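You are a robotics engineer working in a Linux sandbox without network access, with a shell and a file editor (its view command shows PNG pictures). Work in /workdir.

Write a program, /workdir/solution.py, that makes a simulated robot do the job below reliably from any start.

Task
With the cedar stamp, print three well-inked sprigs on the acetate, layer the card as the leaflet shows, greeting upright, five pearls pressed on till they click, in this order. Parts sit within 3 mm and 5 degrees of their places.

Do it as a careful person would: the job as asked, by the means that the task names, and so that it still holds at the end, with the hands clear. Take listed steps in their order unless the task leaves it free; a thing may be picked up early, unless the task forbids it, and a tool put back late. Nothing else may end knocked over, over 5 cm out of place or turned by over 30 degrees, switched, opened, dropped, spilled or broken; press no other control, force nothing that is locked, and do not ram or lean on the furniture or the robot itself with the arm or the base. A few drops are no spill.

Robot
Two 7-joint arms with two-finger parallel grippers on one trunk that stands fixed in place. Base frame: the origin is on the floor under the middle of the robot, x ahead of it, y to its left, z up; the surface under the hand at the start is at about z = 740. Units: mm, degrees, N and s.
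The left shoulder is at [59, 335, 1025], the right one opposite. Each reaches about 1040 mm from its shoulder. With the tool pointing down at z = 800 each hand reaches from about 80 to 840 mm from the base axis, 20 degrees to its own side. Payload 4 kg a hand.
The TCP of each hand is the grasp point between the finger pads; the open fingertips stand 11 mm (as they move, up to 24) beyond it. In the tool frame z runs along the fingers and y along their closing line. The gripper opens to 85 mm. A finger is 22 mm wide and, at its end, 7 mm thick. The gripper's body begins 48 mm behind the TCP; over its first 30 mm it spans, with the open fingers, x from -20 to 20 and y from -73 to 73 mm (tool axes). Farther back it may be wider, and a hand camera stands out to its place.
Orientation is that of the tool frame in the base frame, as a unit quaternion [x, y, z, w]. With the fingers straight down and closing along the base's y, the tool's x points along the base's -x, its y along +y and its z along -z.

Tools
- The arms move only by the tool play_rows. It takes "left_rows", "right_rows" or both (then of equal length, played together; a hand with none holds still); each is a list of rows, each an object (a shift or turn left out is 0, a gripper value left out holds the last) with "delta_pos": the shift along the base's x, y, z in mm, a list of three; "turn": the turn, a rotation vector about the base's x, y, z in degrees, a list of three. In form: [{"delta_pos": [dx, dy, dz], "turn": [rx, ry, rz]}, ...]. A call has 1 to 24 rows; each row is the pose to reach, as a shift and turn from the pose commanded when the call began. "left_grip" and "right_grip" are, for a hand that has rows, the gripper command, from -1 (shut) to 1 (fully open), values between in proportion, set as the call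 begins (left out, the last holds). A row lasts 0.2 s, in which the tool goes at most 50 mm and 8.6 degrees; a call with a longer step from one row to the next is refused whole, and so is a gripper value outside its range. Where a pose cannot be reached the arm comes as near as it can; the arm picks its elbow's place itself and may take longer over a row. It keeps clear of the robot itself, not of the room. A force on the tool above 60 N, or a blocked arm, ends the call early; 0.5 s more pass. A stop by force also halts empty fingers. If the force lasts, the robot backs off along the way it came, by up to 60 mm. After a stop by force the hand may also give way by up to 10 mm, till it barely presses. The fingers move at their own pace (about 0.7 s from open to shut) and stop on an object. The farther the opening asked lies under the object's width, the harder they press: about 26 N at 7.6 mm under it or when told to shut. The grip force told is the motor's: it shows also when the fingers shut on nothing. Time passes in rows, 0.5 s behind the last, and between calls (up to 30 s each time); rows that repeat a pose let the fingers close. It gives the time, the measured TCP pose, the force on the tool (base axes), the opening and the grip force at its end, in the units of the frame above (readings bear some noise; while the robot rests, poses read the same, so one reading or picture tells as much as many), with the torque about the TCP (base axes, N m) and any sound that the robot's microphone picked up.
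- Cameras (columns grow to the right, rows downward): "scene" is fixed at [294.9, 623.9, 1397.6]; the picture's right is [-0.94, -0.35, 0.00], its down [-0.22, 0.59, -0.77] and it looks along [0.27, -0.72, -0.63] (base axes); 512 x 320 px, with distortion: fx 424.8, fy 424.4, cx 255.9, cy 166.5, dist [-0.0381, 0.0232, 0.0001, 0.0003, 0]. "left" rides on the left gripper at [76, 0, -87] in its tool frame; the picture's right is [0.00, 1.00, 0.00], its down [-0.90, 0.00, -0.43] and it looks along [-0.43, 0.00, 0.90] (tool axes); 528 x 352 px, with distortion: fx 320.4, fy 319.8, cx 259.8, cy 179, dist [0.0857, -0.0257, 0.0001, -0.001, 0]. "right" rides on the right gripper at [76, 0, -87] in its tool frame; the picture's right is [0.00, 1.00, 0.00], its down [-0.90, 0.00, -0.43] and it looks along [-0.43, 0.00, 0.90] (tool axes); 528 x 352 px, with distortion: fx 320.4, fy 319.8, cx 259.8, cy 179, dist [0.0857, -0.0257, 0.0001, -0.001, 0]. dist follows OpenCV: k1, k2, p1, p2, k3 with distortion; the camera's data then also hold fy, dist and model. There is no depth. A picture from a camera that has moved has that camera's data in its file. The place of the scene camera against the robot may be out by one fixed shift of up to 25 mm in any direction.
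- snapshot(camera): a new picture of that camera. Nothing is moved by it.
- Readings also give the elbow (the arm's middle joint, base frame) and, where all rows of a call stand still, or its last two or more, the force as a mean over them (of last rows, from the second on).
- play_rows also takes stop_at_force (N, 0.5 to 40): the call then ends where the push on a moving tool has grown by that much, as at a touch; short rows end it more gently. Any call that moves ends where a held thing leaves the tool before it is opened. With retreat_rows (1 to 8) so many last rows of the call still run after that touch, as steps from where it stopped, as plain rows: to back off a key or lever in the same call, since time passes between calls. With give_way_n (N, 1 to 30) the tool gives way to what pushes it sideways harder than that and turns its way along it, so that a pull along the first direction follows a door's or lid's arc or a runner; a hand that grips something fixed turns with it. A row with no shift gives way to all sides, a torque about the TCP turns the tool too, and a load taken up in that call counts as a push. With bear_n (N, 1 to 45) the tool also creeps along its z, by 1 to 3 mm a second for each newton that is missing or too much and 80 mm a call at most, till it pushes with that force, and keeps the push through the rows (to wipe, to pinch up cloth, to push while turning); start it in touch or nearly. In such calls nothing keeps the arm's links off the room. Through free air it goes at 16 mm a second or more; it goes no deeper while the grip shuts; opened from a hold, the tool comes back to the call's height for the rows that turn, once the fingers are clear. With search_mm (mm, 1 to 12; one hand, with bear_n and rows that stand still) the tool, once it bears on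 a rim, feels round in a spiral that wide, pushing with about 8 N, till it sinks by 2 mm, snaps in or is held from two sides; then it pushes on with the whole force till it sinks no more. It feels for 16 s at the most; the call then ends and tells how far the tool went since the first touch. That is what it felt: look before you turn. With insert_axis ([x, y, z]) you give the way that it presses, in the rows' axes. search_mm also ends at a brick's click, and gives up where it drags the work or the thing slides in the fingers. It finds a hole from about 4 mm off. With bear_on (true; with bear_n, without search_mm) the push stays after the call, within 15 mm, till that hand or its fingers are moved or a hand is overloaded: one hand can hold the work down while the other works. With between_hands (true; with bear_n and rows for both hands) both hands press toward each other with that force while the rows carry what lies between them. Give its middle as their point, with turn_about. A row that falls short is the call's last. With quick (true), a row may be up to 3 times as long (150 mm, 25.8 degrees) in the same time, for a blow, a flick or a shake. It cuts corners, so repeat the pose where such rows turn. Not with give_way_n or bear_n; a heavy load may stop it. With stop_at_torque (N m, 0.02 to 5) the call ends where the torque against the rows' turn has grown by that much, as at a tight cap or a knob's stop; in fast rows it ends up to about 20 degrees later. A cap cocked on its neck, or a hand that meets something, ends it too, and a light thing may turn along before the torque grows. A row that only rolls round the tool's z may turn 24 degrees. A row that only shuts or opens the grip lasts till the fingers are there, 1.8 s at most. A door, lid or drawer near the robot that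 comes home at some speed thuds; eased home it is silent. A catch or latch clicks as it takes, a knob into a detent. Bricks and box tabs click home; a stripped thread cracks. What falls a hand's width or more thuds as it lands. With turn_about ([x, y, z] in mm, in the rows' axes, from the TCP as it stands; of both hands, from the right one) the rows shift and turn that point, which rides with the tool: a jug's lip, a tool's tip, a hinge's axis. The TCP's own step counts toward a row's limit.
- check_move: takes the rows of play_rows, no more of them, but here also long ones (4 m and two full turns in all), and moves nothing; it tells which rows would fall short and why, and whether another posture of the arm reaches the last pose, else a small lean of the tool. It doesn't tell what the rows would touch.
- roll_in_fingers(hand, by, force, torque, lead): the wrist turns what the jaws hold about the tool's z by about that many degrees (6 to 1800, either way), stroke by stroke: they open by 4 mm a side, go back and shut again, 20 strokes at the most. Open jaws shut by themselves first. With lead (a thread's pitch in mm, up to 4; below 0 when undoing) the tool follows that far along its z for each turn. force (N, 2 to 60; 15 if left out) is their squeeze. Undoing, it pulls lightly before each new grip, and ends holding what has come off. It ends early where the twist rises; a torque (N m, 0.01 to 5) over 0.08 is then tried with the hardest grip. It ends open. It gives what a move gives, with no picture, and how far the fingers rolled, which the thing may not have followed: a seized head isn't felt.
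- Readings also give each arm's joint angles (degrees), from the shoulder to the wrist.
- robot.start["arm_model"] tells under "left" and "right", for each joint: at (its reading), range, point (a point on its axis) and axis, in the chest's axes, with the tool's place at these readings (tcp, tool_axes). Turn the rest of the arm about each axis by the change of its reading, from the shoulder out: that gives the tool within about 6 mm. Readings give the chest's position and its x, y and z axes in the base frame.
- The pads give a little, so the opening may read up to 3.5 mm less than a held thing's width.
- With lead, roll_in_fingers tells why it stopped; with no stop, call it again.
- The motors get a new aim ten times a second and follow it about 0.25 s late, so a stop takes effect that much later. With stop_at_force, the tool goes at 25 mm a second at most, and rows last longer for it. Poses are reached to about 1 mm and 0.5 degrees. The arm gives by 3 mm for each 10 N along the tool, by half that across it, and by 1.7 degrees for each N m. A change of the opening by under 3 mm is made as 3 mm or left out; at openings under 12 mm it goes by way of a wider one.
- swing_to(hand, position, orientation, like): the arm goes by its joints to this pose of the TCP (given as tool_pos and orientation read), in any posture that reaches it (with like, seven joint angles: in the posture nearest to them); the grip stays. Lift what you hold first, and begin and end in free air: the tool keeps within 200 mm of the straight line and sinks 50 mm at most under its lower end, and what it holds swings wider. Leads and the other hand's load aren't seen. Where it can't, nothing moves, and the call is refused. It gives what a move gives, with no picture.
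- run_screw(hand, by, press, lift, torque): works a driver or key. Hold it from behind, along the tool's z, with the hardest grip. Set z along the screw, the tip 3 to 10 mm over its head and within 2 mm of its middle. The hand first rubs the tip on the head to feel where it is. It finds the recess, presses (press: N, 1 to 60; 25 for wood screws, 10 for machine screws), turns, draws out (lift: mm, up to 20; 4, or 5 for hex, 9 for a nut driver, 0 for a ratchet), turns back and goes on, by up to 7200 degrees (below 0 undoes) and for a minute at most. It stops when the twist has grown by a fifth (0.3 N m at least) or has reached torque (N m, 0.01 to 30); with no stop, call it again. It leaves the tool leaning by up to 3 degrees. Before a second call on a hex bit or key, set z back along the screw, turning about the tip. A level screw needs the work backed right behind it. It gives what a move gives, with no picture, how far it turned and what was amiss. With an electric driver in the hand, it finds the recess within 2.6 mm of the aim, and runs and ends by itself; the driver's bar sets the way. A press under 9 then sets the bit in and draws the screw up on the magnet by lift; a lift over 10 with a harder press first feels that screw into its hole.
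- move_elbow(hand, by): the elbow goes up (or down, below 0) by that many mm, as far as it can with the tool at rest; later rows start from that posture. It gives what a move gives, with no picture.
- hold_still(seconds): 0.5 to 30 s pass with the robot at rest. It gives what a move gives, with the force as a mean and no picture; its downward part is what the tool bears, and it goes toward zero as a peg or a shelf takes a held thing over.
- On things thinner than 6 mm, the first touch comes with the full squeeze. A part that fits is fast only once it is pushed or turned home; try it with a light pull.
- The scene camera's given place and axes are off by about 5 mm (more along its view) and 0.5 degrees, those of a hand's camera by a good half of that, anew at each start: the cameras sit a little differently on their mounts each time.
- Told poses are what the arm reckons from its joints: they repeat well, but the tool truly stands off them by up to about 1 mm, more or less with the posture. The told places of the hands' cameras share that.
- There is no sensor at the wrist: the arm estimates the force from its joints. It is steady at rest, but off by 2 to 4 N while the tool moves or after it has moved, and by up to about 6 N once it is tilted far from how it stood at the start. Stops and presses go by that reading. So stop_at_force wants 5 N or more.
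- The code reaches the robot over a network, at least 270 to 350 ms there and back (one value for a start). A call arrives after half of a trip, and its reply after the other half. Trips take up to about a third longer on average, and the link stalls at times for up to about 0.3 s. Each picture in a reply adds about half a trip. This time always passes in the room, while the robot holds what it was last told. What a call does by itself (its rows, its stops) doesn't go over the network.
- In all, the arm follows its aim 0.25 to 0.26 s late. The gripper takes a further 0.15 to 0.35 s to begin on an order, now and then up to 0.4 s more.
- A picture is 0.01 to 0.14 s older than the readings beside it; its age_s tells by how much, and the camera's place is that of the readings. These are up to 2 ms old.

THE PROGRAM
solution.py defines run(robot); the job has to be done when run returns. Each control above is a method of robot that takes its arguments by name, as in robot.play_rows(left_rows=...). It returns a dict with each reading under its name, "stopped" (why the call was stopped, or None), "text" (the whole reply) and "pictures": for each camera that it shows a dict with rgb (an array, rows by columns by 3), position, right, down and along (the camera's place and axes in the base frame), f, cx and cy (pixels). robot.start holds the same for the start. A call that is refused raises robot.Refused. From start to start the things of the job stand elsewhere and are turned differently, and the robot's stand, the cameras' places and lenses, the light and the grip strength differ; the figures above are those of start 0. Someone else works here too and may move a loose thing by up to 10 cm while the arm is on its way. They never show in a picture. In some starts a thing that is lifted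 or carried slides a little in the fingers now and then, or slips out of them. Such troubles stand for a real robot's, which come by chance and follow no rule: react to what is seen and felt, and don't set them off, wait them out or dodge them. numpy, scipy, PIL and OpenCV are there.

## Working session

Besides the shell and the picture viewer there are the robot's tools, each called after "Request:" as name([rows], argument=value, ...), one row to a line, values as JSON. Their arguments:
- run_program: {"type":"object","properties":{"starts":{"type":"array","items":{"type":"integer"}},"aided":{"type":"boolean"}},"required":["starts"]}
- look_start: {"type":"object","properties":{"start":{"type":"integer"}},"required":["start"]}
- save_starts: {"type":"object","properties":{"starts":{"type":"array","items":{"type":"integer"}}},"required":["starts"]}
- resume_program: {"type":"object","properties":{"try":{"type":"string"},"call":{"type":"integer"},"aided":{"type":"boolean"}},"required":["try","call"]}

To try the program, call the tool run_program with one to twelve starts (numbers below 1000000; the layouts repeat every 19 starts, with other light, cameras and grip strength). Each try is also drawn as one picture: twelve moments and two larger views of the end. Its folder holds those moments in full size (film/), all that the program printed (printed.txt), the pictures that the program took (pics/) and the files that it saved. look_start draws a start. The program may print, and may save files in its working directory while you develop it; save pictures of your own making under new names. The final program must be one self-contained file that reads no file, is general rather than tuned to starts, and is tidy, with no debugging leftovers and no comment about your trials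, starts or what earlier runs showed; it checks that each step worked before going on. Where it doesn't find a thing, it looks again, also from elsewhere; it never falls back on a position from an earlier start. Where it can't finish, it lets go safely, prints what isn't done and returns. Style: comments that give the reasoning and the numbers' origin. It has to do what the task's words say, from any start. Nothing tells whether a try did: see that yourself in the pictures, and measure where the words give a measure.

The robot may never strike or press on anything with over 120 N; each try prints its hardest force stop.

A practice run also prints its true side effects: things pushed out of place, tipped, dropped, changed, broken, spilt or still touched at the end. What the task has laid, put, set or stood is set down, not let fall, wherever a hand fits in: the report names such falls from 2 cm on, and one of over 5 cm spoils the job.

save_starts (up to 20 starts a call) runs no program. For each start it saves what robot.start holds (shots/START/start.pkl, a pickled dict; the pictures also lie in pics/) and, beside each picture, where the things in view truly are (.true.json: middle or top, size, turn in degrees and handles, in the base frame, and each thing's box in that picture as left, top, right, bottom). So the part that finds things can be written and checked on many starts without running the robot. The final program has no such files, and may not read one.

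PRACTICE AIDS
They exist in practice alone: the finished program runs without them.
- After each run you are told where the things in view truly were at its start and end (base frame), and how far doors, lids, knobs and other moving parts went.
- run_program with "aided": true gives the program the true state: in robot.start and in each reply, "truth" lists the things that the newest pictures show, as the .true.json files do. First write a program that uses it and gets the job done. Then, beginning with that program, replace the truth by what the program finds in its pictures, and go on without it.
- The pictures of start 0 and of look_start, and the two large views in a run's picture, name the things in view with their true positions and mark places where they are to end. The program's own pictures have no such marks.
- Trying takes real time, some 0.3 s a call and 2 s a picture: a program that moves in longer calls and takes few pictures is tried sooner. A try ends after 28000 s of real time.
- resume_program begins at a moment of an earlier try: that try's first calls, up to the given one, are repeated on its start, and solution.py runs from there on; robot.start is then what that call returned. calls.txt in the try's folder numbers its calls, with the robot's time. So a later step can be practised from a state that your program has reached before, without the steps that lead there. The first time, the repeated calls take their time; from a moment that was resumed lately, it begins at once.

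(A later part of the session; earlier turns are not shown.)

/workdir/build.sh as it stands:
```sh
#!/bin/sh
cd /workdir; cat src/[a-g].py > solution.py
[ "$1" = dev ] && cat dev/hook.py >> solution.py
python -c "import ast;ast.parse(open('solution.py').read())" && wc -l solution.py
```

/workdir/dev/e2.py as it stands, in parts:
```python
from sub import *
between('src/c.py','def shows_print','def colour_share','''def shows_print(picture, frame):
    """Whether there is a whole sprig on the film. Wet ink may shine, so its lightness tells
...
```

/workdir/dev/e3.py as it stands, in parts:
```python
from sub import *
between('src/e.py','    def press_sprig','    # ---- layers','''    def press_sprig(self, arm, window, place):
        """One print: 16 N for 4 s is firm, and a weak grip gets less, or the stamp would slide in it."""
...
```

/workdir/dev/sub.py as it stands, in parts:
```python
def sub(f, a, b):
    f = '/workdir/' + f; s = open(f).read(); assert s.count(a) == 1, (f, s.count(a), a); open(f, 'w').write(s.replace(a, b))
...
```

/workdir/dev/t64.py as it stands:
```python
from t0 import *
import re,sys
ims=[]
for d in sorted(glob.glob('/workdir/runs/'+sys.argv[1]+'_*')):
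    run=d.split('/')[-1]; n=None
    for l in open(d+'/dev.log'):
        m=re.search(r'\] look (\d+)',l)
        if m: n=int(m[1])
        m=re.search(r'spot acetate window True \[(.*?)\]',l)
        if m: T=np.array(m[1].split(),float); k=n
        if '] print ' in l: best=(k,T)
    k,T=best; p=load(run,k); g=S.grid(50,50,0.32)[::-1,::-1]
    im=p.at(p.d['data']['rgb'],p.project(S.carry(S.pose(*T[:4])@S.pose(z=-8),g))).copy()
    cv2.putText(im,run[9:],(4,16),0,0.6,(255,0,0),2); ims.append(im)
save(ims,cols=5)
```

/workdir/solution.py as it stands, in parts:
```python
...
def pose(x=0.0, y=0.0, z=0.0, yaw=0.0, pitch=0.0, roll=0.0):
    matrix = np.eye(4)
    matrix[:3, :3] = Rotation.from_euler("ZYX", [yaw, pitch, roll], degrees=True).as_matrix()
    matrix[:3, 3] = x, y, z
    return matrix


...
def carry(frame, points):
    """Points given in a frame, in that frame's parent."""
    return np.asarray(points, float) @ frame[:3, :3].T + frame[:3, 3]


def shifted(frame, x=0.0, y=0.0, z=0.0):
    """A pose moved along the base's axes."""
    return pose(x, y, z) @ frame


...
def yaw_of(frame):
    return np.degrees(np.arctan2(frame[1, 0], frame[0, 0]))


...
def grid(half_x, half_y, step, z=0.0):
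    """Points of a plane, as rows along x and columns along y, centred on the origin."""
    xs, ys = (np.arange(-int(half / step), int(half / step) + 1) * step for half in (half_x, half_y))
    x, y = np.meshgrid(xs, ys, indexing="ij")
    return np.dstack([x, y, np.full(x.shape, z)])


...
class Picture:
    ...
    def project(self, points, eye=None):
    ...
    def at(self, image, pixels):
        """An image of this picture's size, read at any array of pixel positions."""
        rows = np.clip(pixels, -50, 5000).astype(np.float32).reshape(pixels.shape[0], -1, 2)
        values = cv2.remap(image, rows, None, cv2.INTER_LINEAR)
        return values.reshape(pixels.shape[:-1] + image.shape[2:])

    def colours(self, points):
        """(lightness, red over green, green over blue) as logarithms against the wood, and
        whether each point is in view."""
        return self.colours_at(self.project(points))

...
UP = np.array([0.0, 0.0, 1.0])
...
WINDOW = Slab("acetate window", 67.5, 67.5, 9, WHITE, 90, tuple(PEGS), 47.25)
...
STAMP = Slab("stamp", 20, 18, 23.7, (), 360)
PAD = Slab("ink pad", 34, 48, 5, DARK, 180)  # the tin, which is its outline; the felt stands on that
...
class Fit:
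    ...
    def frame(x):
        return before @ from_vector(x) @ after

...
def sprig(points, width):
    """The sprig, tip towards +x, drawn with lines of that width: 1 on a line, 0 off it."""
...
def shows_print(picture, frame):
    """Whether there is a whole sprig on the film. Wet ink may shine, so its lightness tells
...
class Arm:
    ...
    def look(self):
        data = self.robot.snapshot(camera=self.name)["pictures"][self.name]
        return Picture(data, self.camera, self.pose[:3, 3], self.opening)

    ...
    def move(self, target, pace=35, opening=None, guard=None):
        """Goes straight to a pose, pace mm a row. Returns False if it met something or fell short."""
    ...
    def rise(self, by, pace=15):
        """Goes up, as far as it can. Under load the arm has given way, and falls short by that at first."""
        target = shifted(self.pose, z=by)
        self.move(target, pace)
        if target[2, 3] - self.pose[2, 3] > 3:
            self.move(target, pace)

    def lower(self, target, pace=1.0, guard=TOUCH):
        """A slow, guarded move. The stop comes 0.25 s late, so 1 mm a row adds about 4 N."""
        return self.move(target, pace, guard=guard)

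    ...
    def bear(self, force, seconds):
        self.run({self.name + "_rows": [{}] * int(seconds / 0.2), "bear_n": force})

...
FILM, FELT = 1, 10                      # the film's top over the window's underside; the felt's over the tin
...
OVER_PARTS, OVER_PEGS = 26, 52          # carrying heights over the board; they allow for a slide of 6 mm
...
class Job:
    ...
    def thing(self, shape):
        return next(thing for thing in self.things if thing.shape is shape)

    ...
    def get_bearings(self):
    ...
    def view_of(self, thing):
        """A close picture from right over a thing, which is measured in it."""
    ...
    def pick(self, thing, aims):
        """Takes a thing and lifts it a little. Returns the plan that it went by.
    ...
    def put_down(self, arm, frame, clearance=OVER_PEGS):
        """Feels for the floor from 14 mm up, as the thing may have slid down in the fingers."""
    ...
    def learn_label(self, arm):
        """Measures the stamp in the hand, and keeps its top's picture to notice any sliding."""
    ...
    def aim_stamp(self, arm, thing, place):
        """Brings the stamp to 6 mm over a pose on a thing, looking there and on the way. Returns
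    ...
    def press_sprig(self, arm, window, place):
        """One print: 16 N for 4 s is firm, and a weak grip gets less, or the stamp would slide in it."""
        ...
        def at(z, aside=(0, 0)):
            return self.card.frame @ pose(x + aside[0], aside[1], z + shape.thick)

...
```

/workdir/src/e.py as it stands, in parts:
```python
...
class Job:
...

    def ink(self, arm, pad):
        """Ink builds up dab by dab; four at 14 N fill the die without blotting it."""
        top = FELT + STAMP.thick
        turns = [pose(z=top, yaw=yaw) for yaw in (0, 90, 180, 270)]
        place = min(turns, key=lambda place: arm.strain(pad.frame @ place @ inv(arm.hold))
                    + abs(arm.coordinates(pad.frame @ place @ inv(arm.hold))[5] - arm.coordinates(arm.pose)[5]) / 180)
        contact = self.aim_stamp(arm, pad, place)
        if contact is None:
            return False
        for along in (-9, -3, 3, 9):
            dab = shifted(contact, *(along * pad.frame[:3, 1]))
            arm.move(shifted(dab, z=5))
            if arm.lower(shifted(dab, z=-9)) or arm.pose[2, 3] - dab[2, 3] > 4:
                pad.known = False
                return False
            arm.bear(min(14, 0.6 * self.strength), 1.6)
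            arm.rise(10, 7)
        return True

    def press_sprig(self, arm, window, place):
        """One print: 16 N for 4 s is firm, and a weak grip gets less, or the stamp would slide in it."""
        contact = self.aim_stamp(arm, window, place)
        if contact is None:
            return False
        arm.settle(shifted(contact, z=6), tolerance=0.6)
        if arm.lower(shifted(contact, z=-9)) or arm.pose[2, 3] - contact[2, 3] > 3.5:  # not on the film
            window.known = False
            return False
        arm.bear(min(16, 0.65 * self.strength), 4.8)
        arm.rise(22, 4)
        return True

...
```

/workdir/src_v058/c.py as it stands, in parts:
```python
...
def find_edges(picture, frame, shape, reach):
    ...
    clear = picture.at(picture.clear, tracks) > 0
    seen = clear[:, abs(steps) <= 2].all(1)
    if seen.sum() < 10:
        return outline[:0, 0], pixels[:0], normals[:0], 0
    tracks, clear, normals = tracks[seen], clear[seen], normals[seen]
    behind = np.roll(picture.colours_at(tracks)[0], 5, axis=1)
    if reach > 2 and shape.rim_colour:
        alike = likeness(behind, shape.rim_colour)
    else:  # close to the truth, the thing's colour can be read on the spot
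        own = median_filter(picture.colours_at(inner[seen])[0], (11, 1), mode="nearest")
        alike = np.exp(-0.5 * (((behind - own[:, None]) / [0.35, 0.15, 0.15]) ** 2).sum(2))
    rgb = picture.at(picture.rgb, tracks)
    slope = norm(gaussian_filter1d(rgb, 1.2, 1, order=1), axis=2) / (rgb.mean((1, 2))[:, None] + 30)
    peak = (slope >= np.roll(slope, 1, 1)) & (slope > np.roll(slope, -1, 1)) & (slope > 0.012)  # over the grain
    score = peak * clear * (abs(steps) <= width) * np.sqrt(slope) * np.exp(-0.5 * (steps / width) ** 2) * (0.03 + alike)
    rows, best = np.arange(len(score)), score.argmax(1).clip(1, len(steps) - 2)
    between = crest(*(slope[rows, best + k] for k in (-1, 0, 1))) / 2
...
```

View /workdir/pics/o058.png

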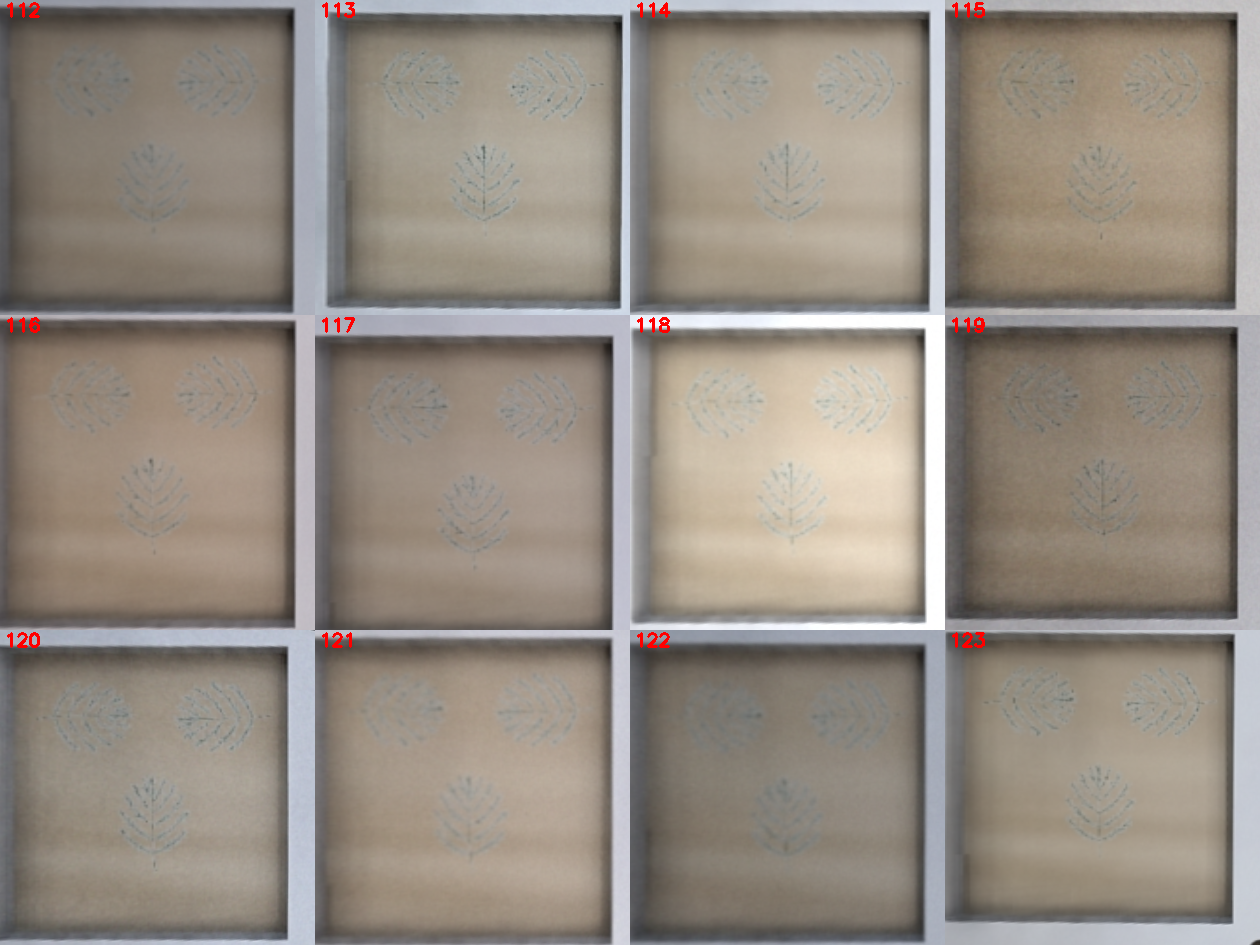

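View /workdir/runs/058_start119/film.png

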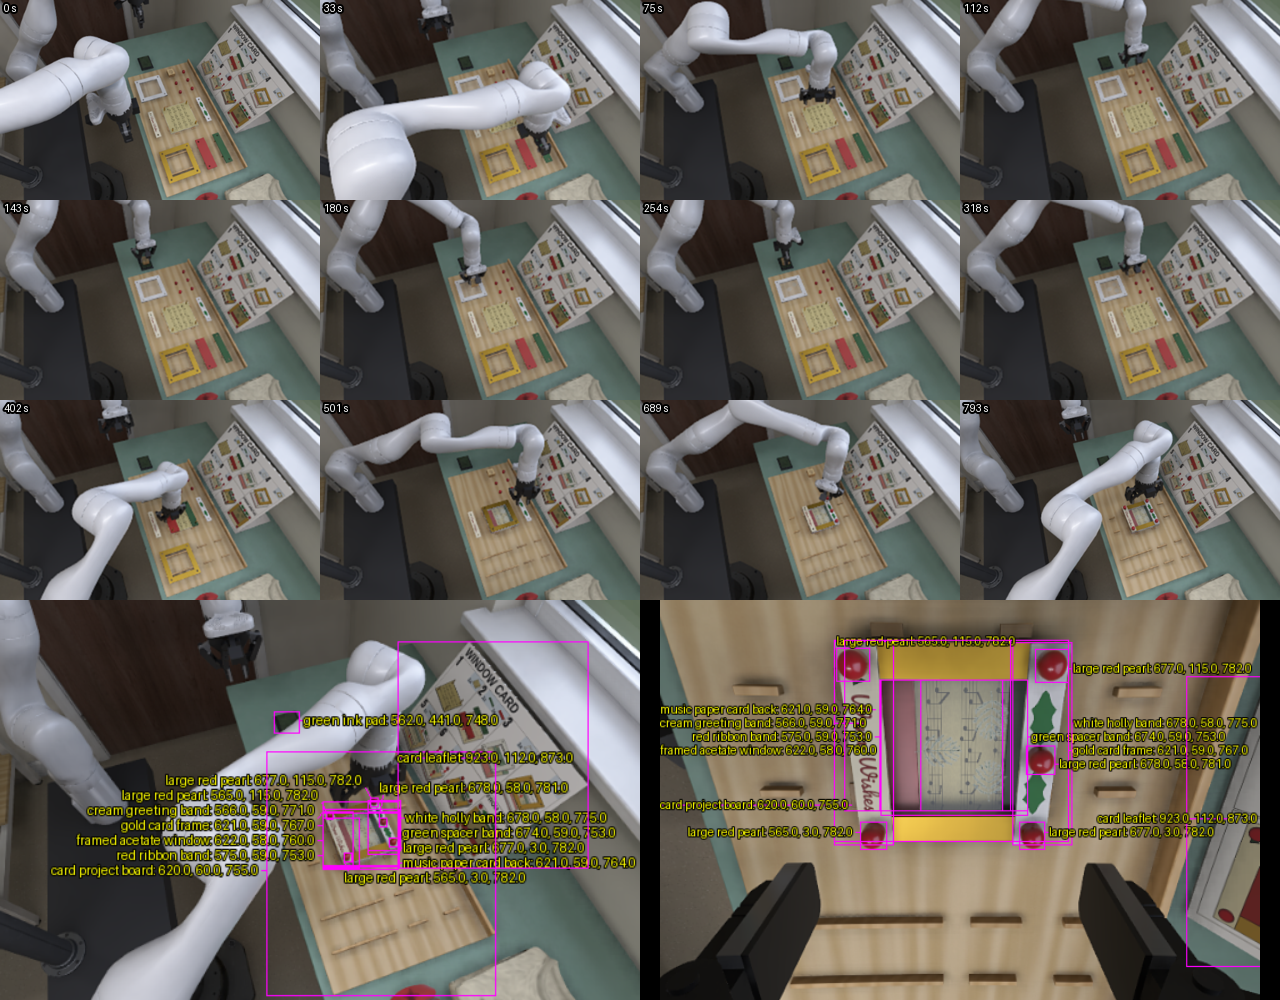

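```bash
cd /workdir; cp solution.py dev/clean_058.py; ./build.sh dev; cat >> solution.py <<'E'
def _run(robot):
    J = Job(robot); J.get_bearings()
    J.strength = 40
    plan = [(14, 4, 16), (8, 4, 16), (14, 4, 8), (10, 4, 11), (14, 1, 16), (14, 2, 16)]
    places = [pose(x, y, FILM - WINDOW.thick + STAMP.thick, 0) for x in (22, -22) for y in (25.5, 0, -25.5)]
    stamp, window, pad = J.thing(STAMP), J.thing(WINDOW), J.thing(PAD)
    arm = J.pick(stamp, lambda: [[[stamp.frame] + [window.frame @ p for p in places]]]).arm
    J.learn_label(arm); bear = arm.bear
    for (dab, count, press), place in zip(plan, places):
        contact = J.aim_stamp(arm, pad, pose(z=FELT + STAMP.thick, yaw=round((yaw_of(arm.pose @ arm.hold) - yaw_of(pad.frame)) / 90) * 90))
        for along in (-9, -3, 3, 9)[:count]:
            d = shifted(contact, *(along * pad.frame[:3, 1]))
            arm.move(shifted(d, z=5)); arm.lower(shifted(d, z=-9)); bear(dab, 1.6); arm.rise(10, 7)
        arm.bear = lambda f, s: bear(press, s)
        print(J.press_sprig(arm, window, place))
    J.put_down(arm, stamp.home, OVER_PARTS)
    picture = J.view_of(window)
    for place in places: shows_print(picture, window.frame @ place @ pose(z=-STAMP.thick))
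E
```

```text
1852 solution.py
```

Request:
run_program(starts=[76], aided=true)

```text
start 76: the program ran to its end; ended at 451 s after 247 calls; force stops 0; side effects: none; picture: runs/059_start76/film.png
truly, at the start (base frame, mm): cedar stamp middle [670.0, 165.0, 758.0], turned -90.0 degrees; framed acetate window middle [540.0, 110.0, 750.0], turned -90.0 degrees; red ribbon band middle [660.0, -290.0, 757.0], turned -90.0 degrees; green spacer band middle [738.0, -290.0, 757.0], turned -90.0 degrees; gold card frame middle [540.0, -290.0, 757.0], turned -90.0 degrees; cream greeting band middle [495.0, -90.0, 757.0], turned -90.0 degrees; white holly band middle [742.0, -90.0, 761.0], turned -90.0 degrees; large red pearl middle [740.0, 40.0, 754.0], turned -90.0 degrees; large red pearl middle [675.0, 40.0, 754.0], turned -90.0 degrees; large red pearl middle [740.0, 98.0, 754.0], turned -90.0 degrees; large red pearl middle [675.0, 98.0, 754.0], turned -90.0 degrees; large red pearl middle [720.0, 294.0, 748.0], turned 62.0 degrees; green ink pad middle [565.0, 290.0, 748.0], turned -90.0 degrees; music paper card back middle [620.0, -90.0, 764.0], turned -90.0 degrees; card project board middle [620.0, -90.0, 755.0], turned -90.0 degrees
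truly, at the end (base frame, mm): cedar stamp middle [670.0, 164.0, 758.0], turned -90.0 degrees; framed acetate window middle [541.0, 110.0, 750.0], turned -90.0 degrees; red ribbon band middle [660.0, -290.0, 757.0], turned -90.0 degrees; green spacer band middle [738.0, -291.0, 757.0], turned -90.0 degrees; gold card frame middle [540.0, -290.0, 757.0], turned -90.0 degrees; cream greeting band middle [495.0, -90.0, 757.0], turned -90.0 degrees; white holly band middle [742.0, -91.0, 761.0], turned -90.0 degrees; large red pearl middle [740.0, 39.0, 754.0], turned -90.0 degrees; large red pearl middle [741.0, 97.0, 754.0], turned -90.0 degrees; large red pearl middle [676.0, 98.0, 754.0], turned -90.0 degrees; green ink pad middle [565.0, 289.0, 748.0], turned -90.0 degrees; music paper card back middle [620.0, -90.0, 764.0], turned -90.0 degrees; card project board middle [620.0, -90.0, 755.0], turned -90.0 degrees; red napkin middle [564.0, -545.0, 757.0], its own corners [[629.0, -448.0, 745.0], [587.0, -514.0, 740.0], [487.0, -640.0, 741.0], [609.0, -533.0, 778.0]], 28% lying open; folded cream t-shirt middle [773.0, -543.0, 771.0], turned -89.0 degrees; folded cream t-shirt middle [766.0, -538.0, 750.0], turned -91.0 degrees
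True
True
True
True
True
True
```

```bash
cd /workdir/dev; grep '\] print ' ../runs/059*/dev.log; python t64.py 059; python -c "
import cv2; im=cv2.imread('../pics/o.png')[:, :314]; cv2.imwrite('../pics/o.png', cv2.resize(im,None,fx=2.5,fy=2.5,interpolation=cv2.INTER_CUBIC))"
```

```text
[247 t450] print True 1.0 [-3.94 -4.87 -6.98 -9.61]
[247 t450] print True 1.0 [-3.45 -4.18 -7.44 -8.8 ]
[247 t450] print True 1.0 [-3.94 -4.27 -7.66 -9.39]
[247 t450] print True 1.0 [-9.09 -6.88 -8.23 -9.33]
[247 t450] print True 1.0 [-6.91 -8.18 -5.09 -7.07]
[247 t450] print True 1.0 [-9.06 -8.89 -6.87 -6.89]
```

View /workdir/pics/o.png

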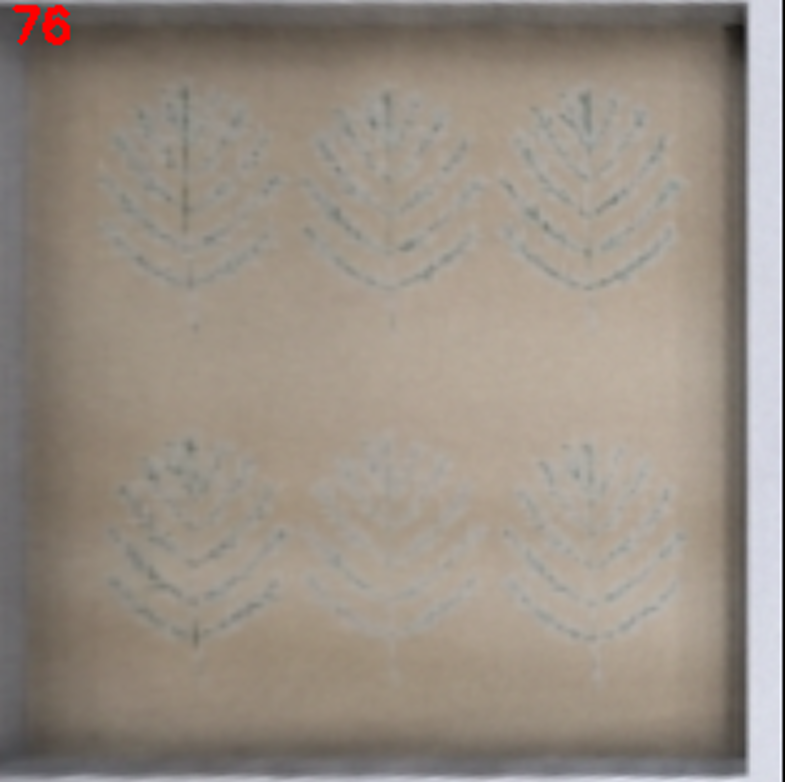

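```bash
cd /workdir; ./build.sh dev; cat >> solution.py <<'E'
def _run(robot):
    J = Job(robot); J.get_bearings()
    J.strength = 40
    plan = [(11, 4, 12), (14, 8, 16), (14, 4, 16), (14, 2, 16), (11, 6, 12), (14, 12, 16)]
    places = [pose(x, y, FILM - WINDOW.thick + STAMP.thick, 0) for x in (22, -22) for y in (25.5, 0, -25.5)]
    stamp, window, pad = J.thing(STAMP), J.thing(WINDOW), J.thing(PAD)
    arm = J.pick(stamp, lambda: [[[stamp.frame] + [window.frame @ p for p in places]]]).arm
    J.learn_label(arm); bear = arm.bear
    for (dab, count, press), place in zip(plan, places):
        contact = J.aim_stamp(arm, pad, pose(z=FELT + STAMP.thick, yaw=round((yaw_of(arm.pose @ arm.hold) - yaw_of(pad.frame)) / 90) * 90))
        for along in ((-9, -3, 3, 9) * 3)[:count]:
            d = shifted(contact, *(along * pad.frame[:3, 1]))
            arm.move(shifted(d, z=5)); arm.lower(shifted(d, z=-9)); bear(dab, 1.6); arm.rise(10, 7)
        arm.bear = lambda f, s: bear(press, s)
        print(J.press_sprig(arm, window, place))
    J.put_down(arm, stamp.home, OVER_PARTS)
    picture = J.view_of(window)
    out = []
    for yaw in (90, 180):
        for place in places:
            T = window.frame @ place @ pose(z=-STAMP.thick)
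            arm.move(shifted(pose(yaw=yaw) @ pose(25), *T[:3, 3] + 34 * UP), opening=85)
            p = arm.look(); pts = grid(19, 13, 0.12)[::-1, ::-1]
            out.append(p.at(_st['o']['pictures'][arm.name]['rgb'], p.project(carry(T, pts))))
            c, seen = p.colours(carry(T, pts)); on, off = sprig(pts, 1.2) > 0.3, sprig(pts, 1.5) < 0.1
            print(yaw, 100 * (c[on].mean(0) - np.median(c[off], 0)), 100 * (np.percentile(c[on][:, 0], 5) - np.median(c[off][:, 0])))
    cv2.imwrite('mont.png', np.vstack([np.hstack(out[:6]), np.hstack(out[6:])])[..., ::-1])
E
```

```text
1852 solution.py
```

Request:
run_program(starts=[76], aided=true)

```text
start 76: the program ran to its end; ended at 628 s after 361 calls; force stops 0; side effects: none; picture: runs/060_start76/film.png
truly, at the start (base frame, mm): cedar stamp middle [670.0, 165.0, 758.0], turned -90.0 degrees; framed acetate window middle [540.0, 110.0, 750.0], turned -90.0 degrees; red ribbon band middle [660.0, -290.0, 757.0], turned -90.0 degrees; green spacer band middle [738.0, -290.0, 757.0], turned -90.0 degrees; gold card frame middle [540.0, -290.0, 757.0], turned -90.0 degrees; cream greeting band middle [495.0, -90.0, 757.0], turned -90.0 degrees; white holly band middle [742.0, -90.0, 761.0], turned -90.0 degrees; large red pearl middle [740.0, 40.0, 754.0], turned -90.0 degrees; large red pearl middle [675.0, 40.0, 754.0], turned -90.0 degrees; large red pearl middle [740.0, 98.0, 754.0], turned -90.0 degrees; large red pearl middle [675.0, 98.0, 754.0], turned -90.0 degrees; large red pearl middle [720.0, 294.0, 748.0], turned 62.0 degrees; green ink pad middle [565.0, 290.0, 748.0], turned -90.0 degrees; music paper card back middle [620.0, -90.0, 764.0], turned -90.0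 degrees; card project board middle [620.0, -90.0, 755.0], turned -90.0 degrees
truly, at the end (base frame, mm): framed acetate window middle [541.0, 110.0, 750.0], turned -90.0 degrees; red ribbon band middle [660.0, -291.0, 757.0], turned -90.0 degrees; green spacer band middle [738.0, -291.0, 757.0], turned -90.0 degrees; gold card frame middle [540.0, -290.0, 757.0], turned -90.0 degrees; cream greeting band middle [496.0, -90.0, 757.0], turned -90.0 degrees; white holly band middle [743.0, -91.0, 761.0], turned -90.0 degrees; large red pearl middle [741.0, 39.0, 754.0], turned -90.0 degrees; large red pearl middle [741.0, 97.0, 754.0], turned -90.0 degrees; music paper card back middle [621.0, -90.0, 764.0], turned -90.0 degrees; green ink pad middle [564.0, 290.0, 748.0], turned -90.0 degrees; card project board middle [621.0, -90.0, 755.0], turned -90.0 degrees; red napkin middle [564.0, -545.0, 757.0], its own corners [[629.0, -448.0, 745.0], [587.0, -514.0, 740.0], [487.0, -640.0, 741.0], [609.0, -533.0, 778.0]], 28% lying open; folded cream t-shirt middle [773.0, -543.0, 771.0], turned -89.0 degrees; folded cream t-shirt middle [766.0, -538.0, 750.0], turned -91.0 degrees
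True
True
True
True
True
True
90 [-2.23 -3.02 -2.65] -13.573541
90 [-4.7  -2.85 -2.14] -14.497368
90 [-3.27 -3.31 -2.65] -11.487946
90 [ 3.9  -3.64 -3.64] -4.388301
90 [ 5.59 -4.02 -4.44] -3.2380357
90 [ 5.42 -4.05 -4.35] -3.3252254
180 [-3.62 -3.26 -3.01] -11.488985
180 [-3.92 -3.15 -2.45] -11.22453
180 [-2.42 -3.49 -2.75] -9.897173
180 [ 5.7  -3.75 -3.42] -1.9343472
180 [ 5.87 -4.56 -3.71] -2.071805
180 [ 7.21 -4.44 -3.82] -0.61496085
```

View /workdir/runs/060_start76/mont.png

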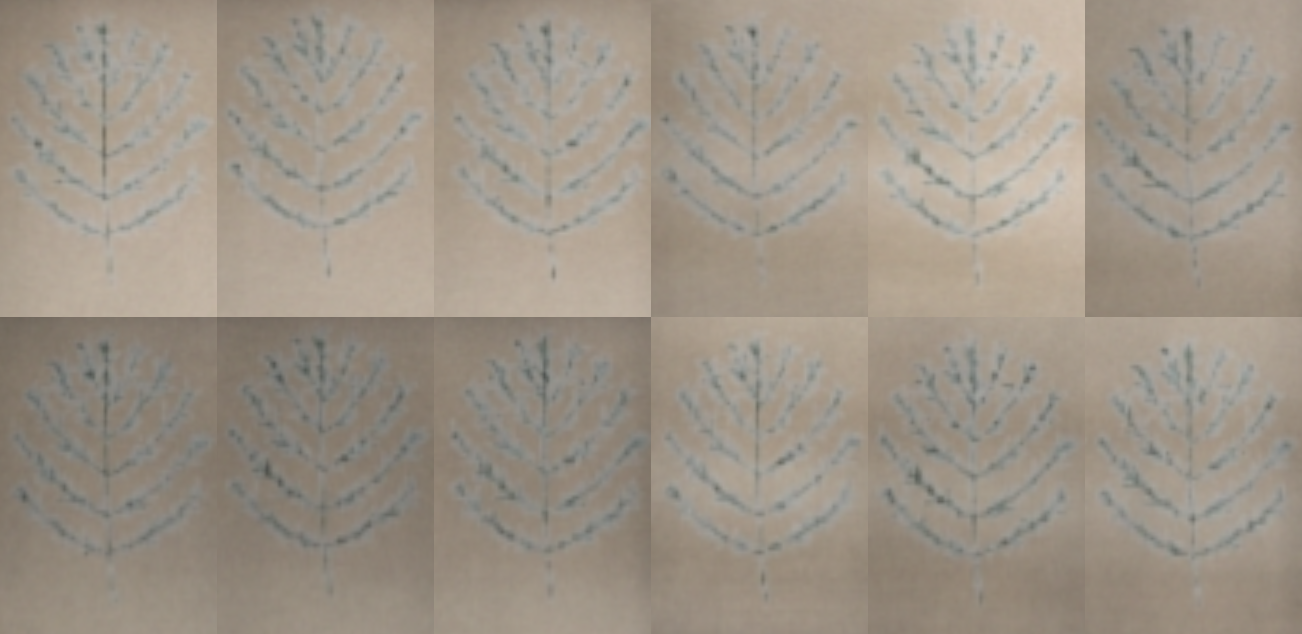

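```bash
cd /workdir/dev; cat > e4.py <<'E'
from sub import *
sub('src/e.py','''"""Ink builds up dab by dab; four at 14 N fill the die without blotting it."""''','''"""Ink builds up dab by dab, and four fill the die; from 8 N on the force hardly matters."""''')
sub('src/e.py','arm.bear(min(14, 0.6 * self.strength), 1.6)','arm.bear(self.stamping_force(), 1.6)')
sub('src/e.py','''"""One print: 16 N for 4 s is firm, and a weak grip gets less, or the stamp would slide in it."""''','''"""One print: straight down, a steady press of some seconds, and straight up."""''')
sub('src/e.py','arm.bear(min(16, 0.65 * self.strength), 4.8)','arm.bear(self.stamping_force(), 4.8)')
sub('src/e.py','''    def ink(self, arm, pad):''','''    def stamping_force(self):
        """Firm, but short of the 0.6 of their squeeze at which the stamp begins to slide in the fingers."""
        return min(15, 0.53 * self.strength)

    def ink(self, arm, pad):''')
sub('src/c.py','# close to the truth, the','# with the outline nearly in place, the')
E
python e4.py; cd ..; ./build.sh dev
```

```text
1856 solution.py
```

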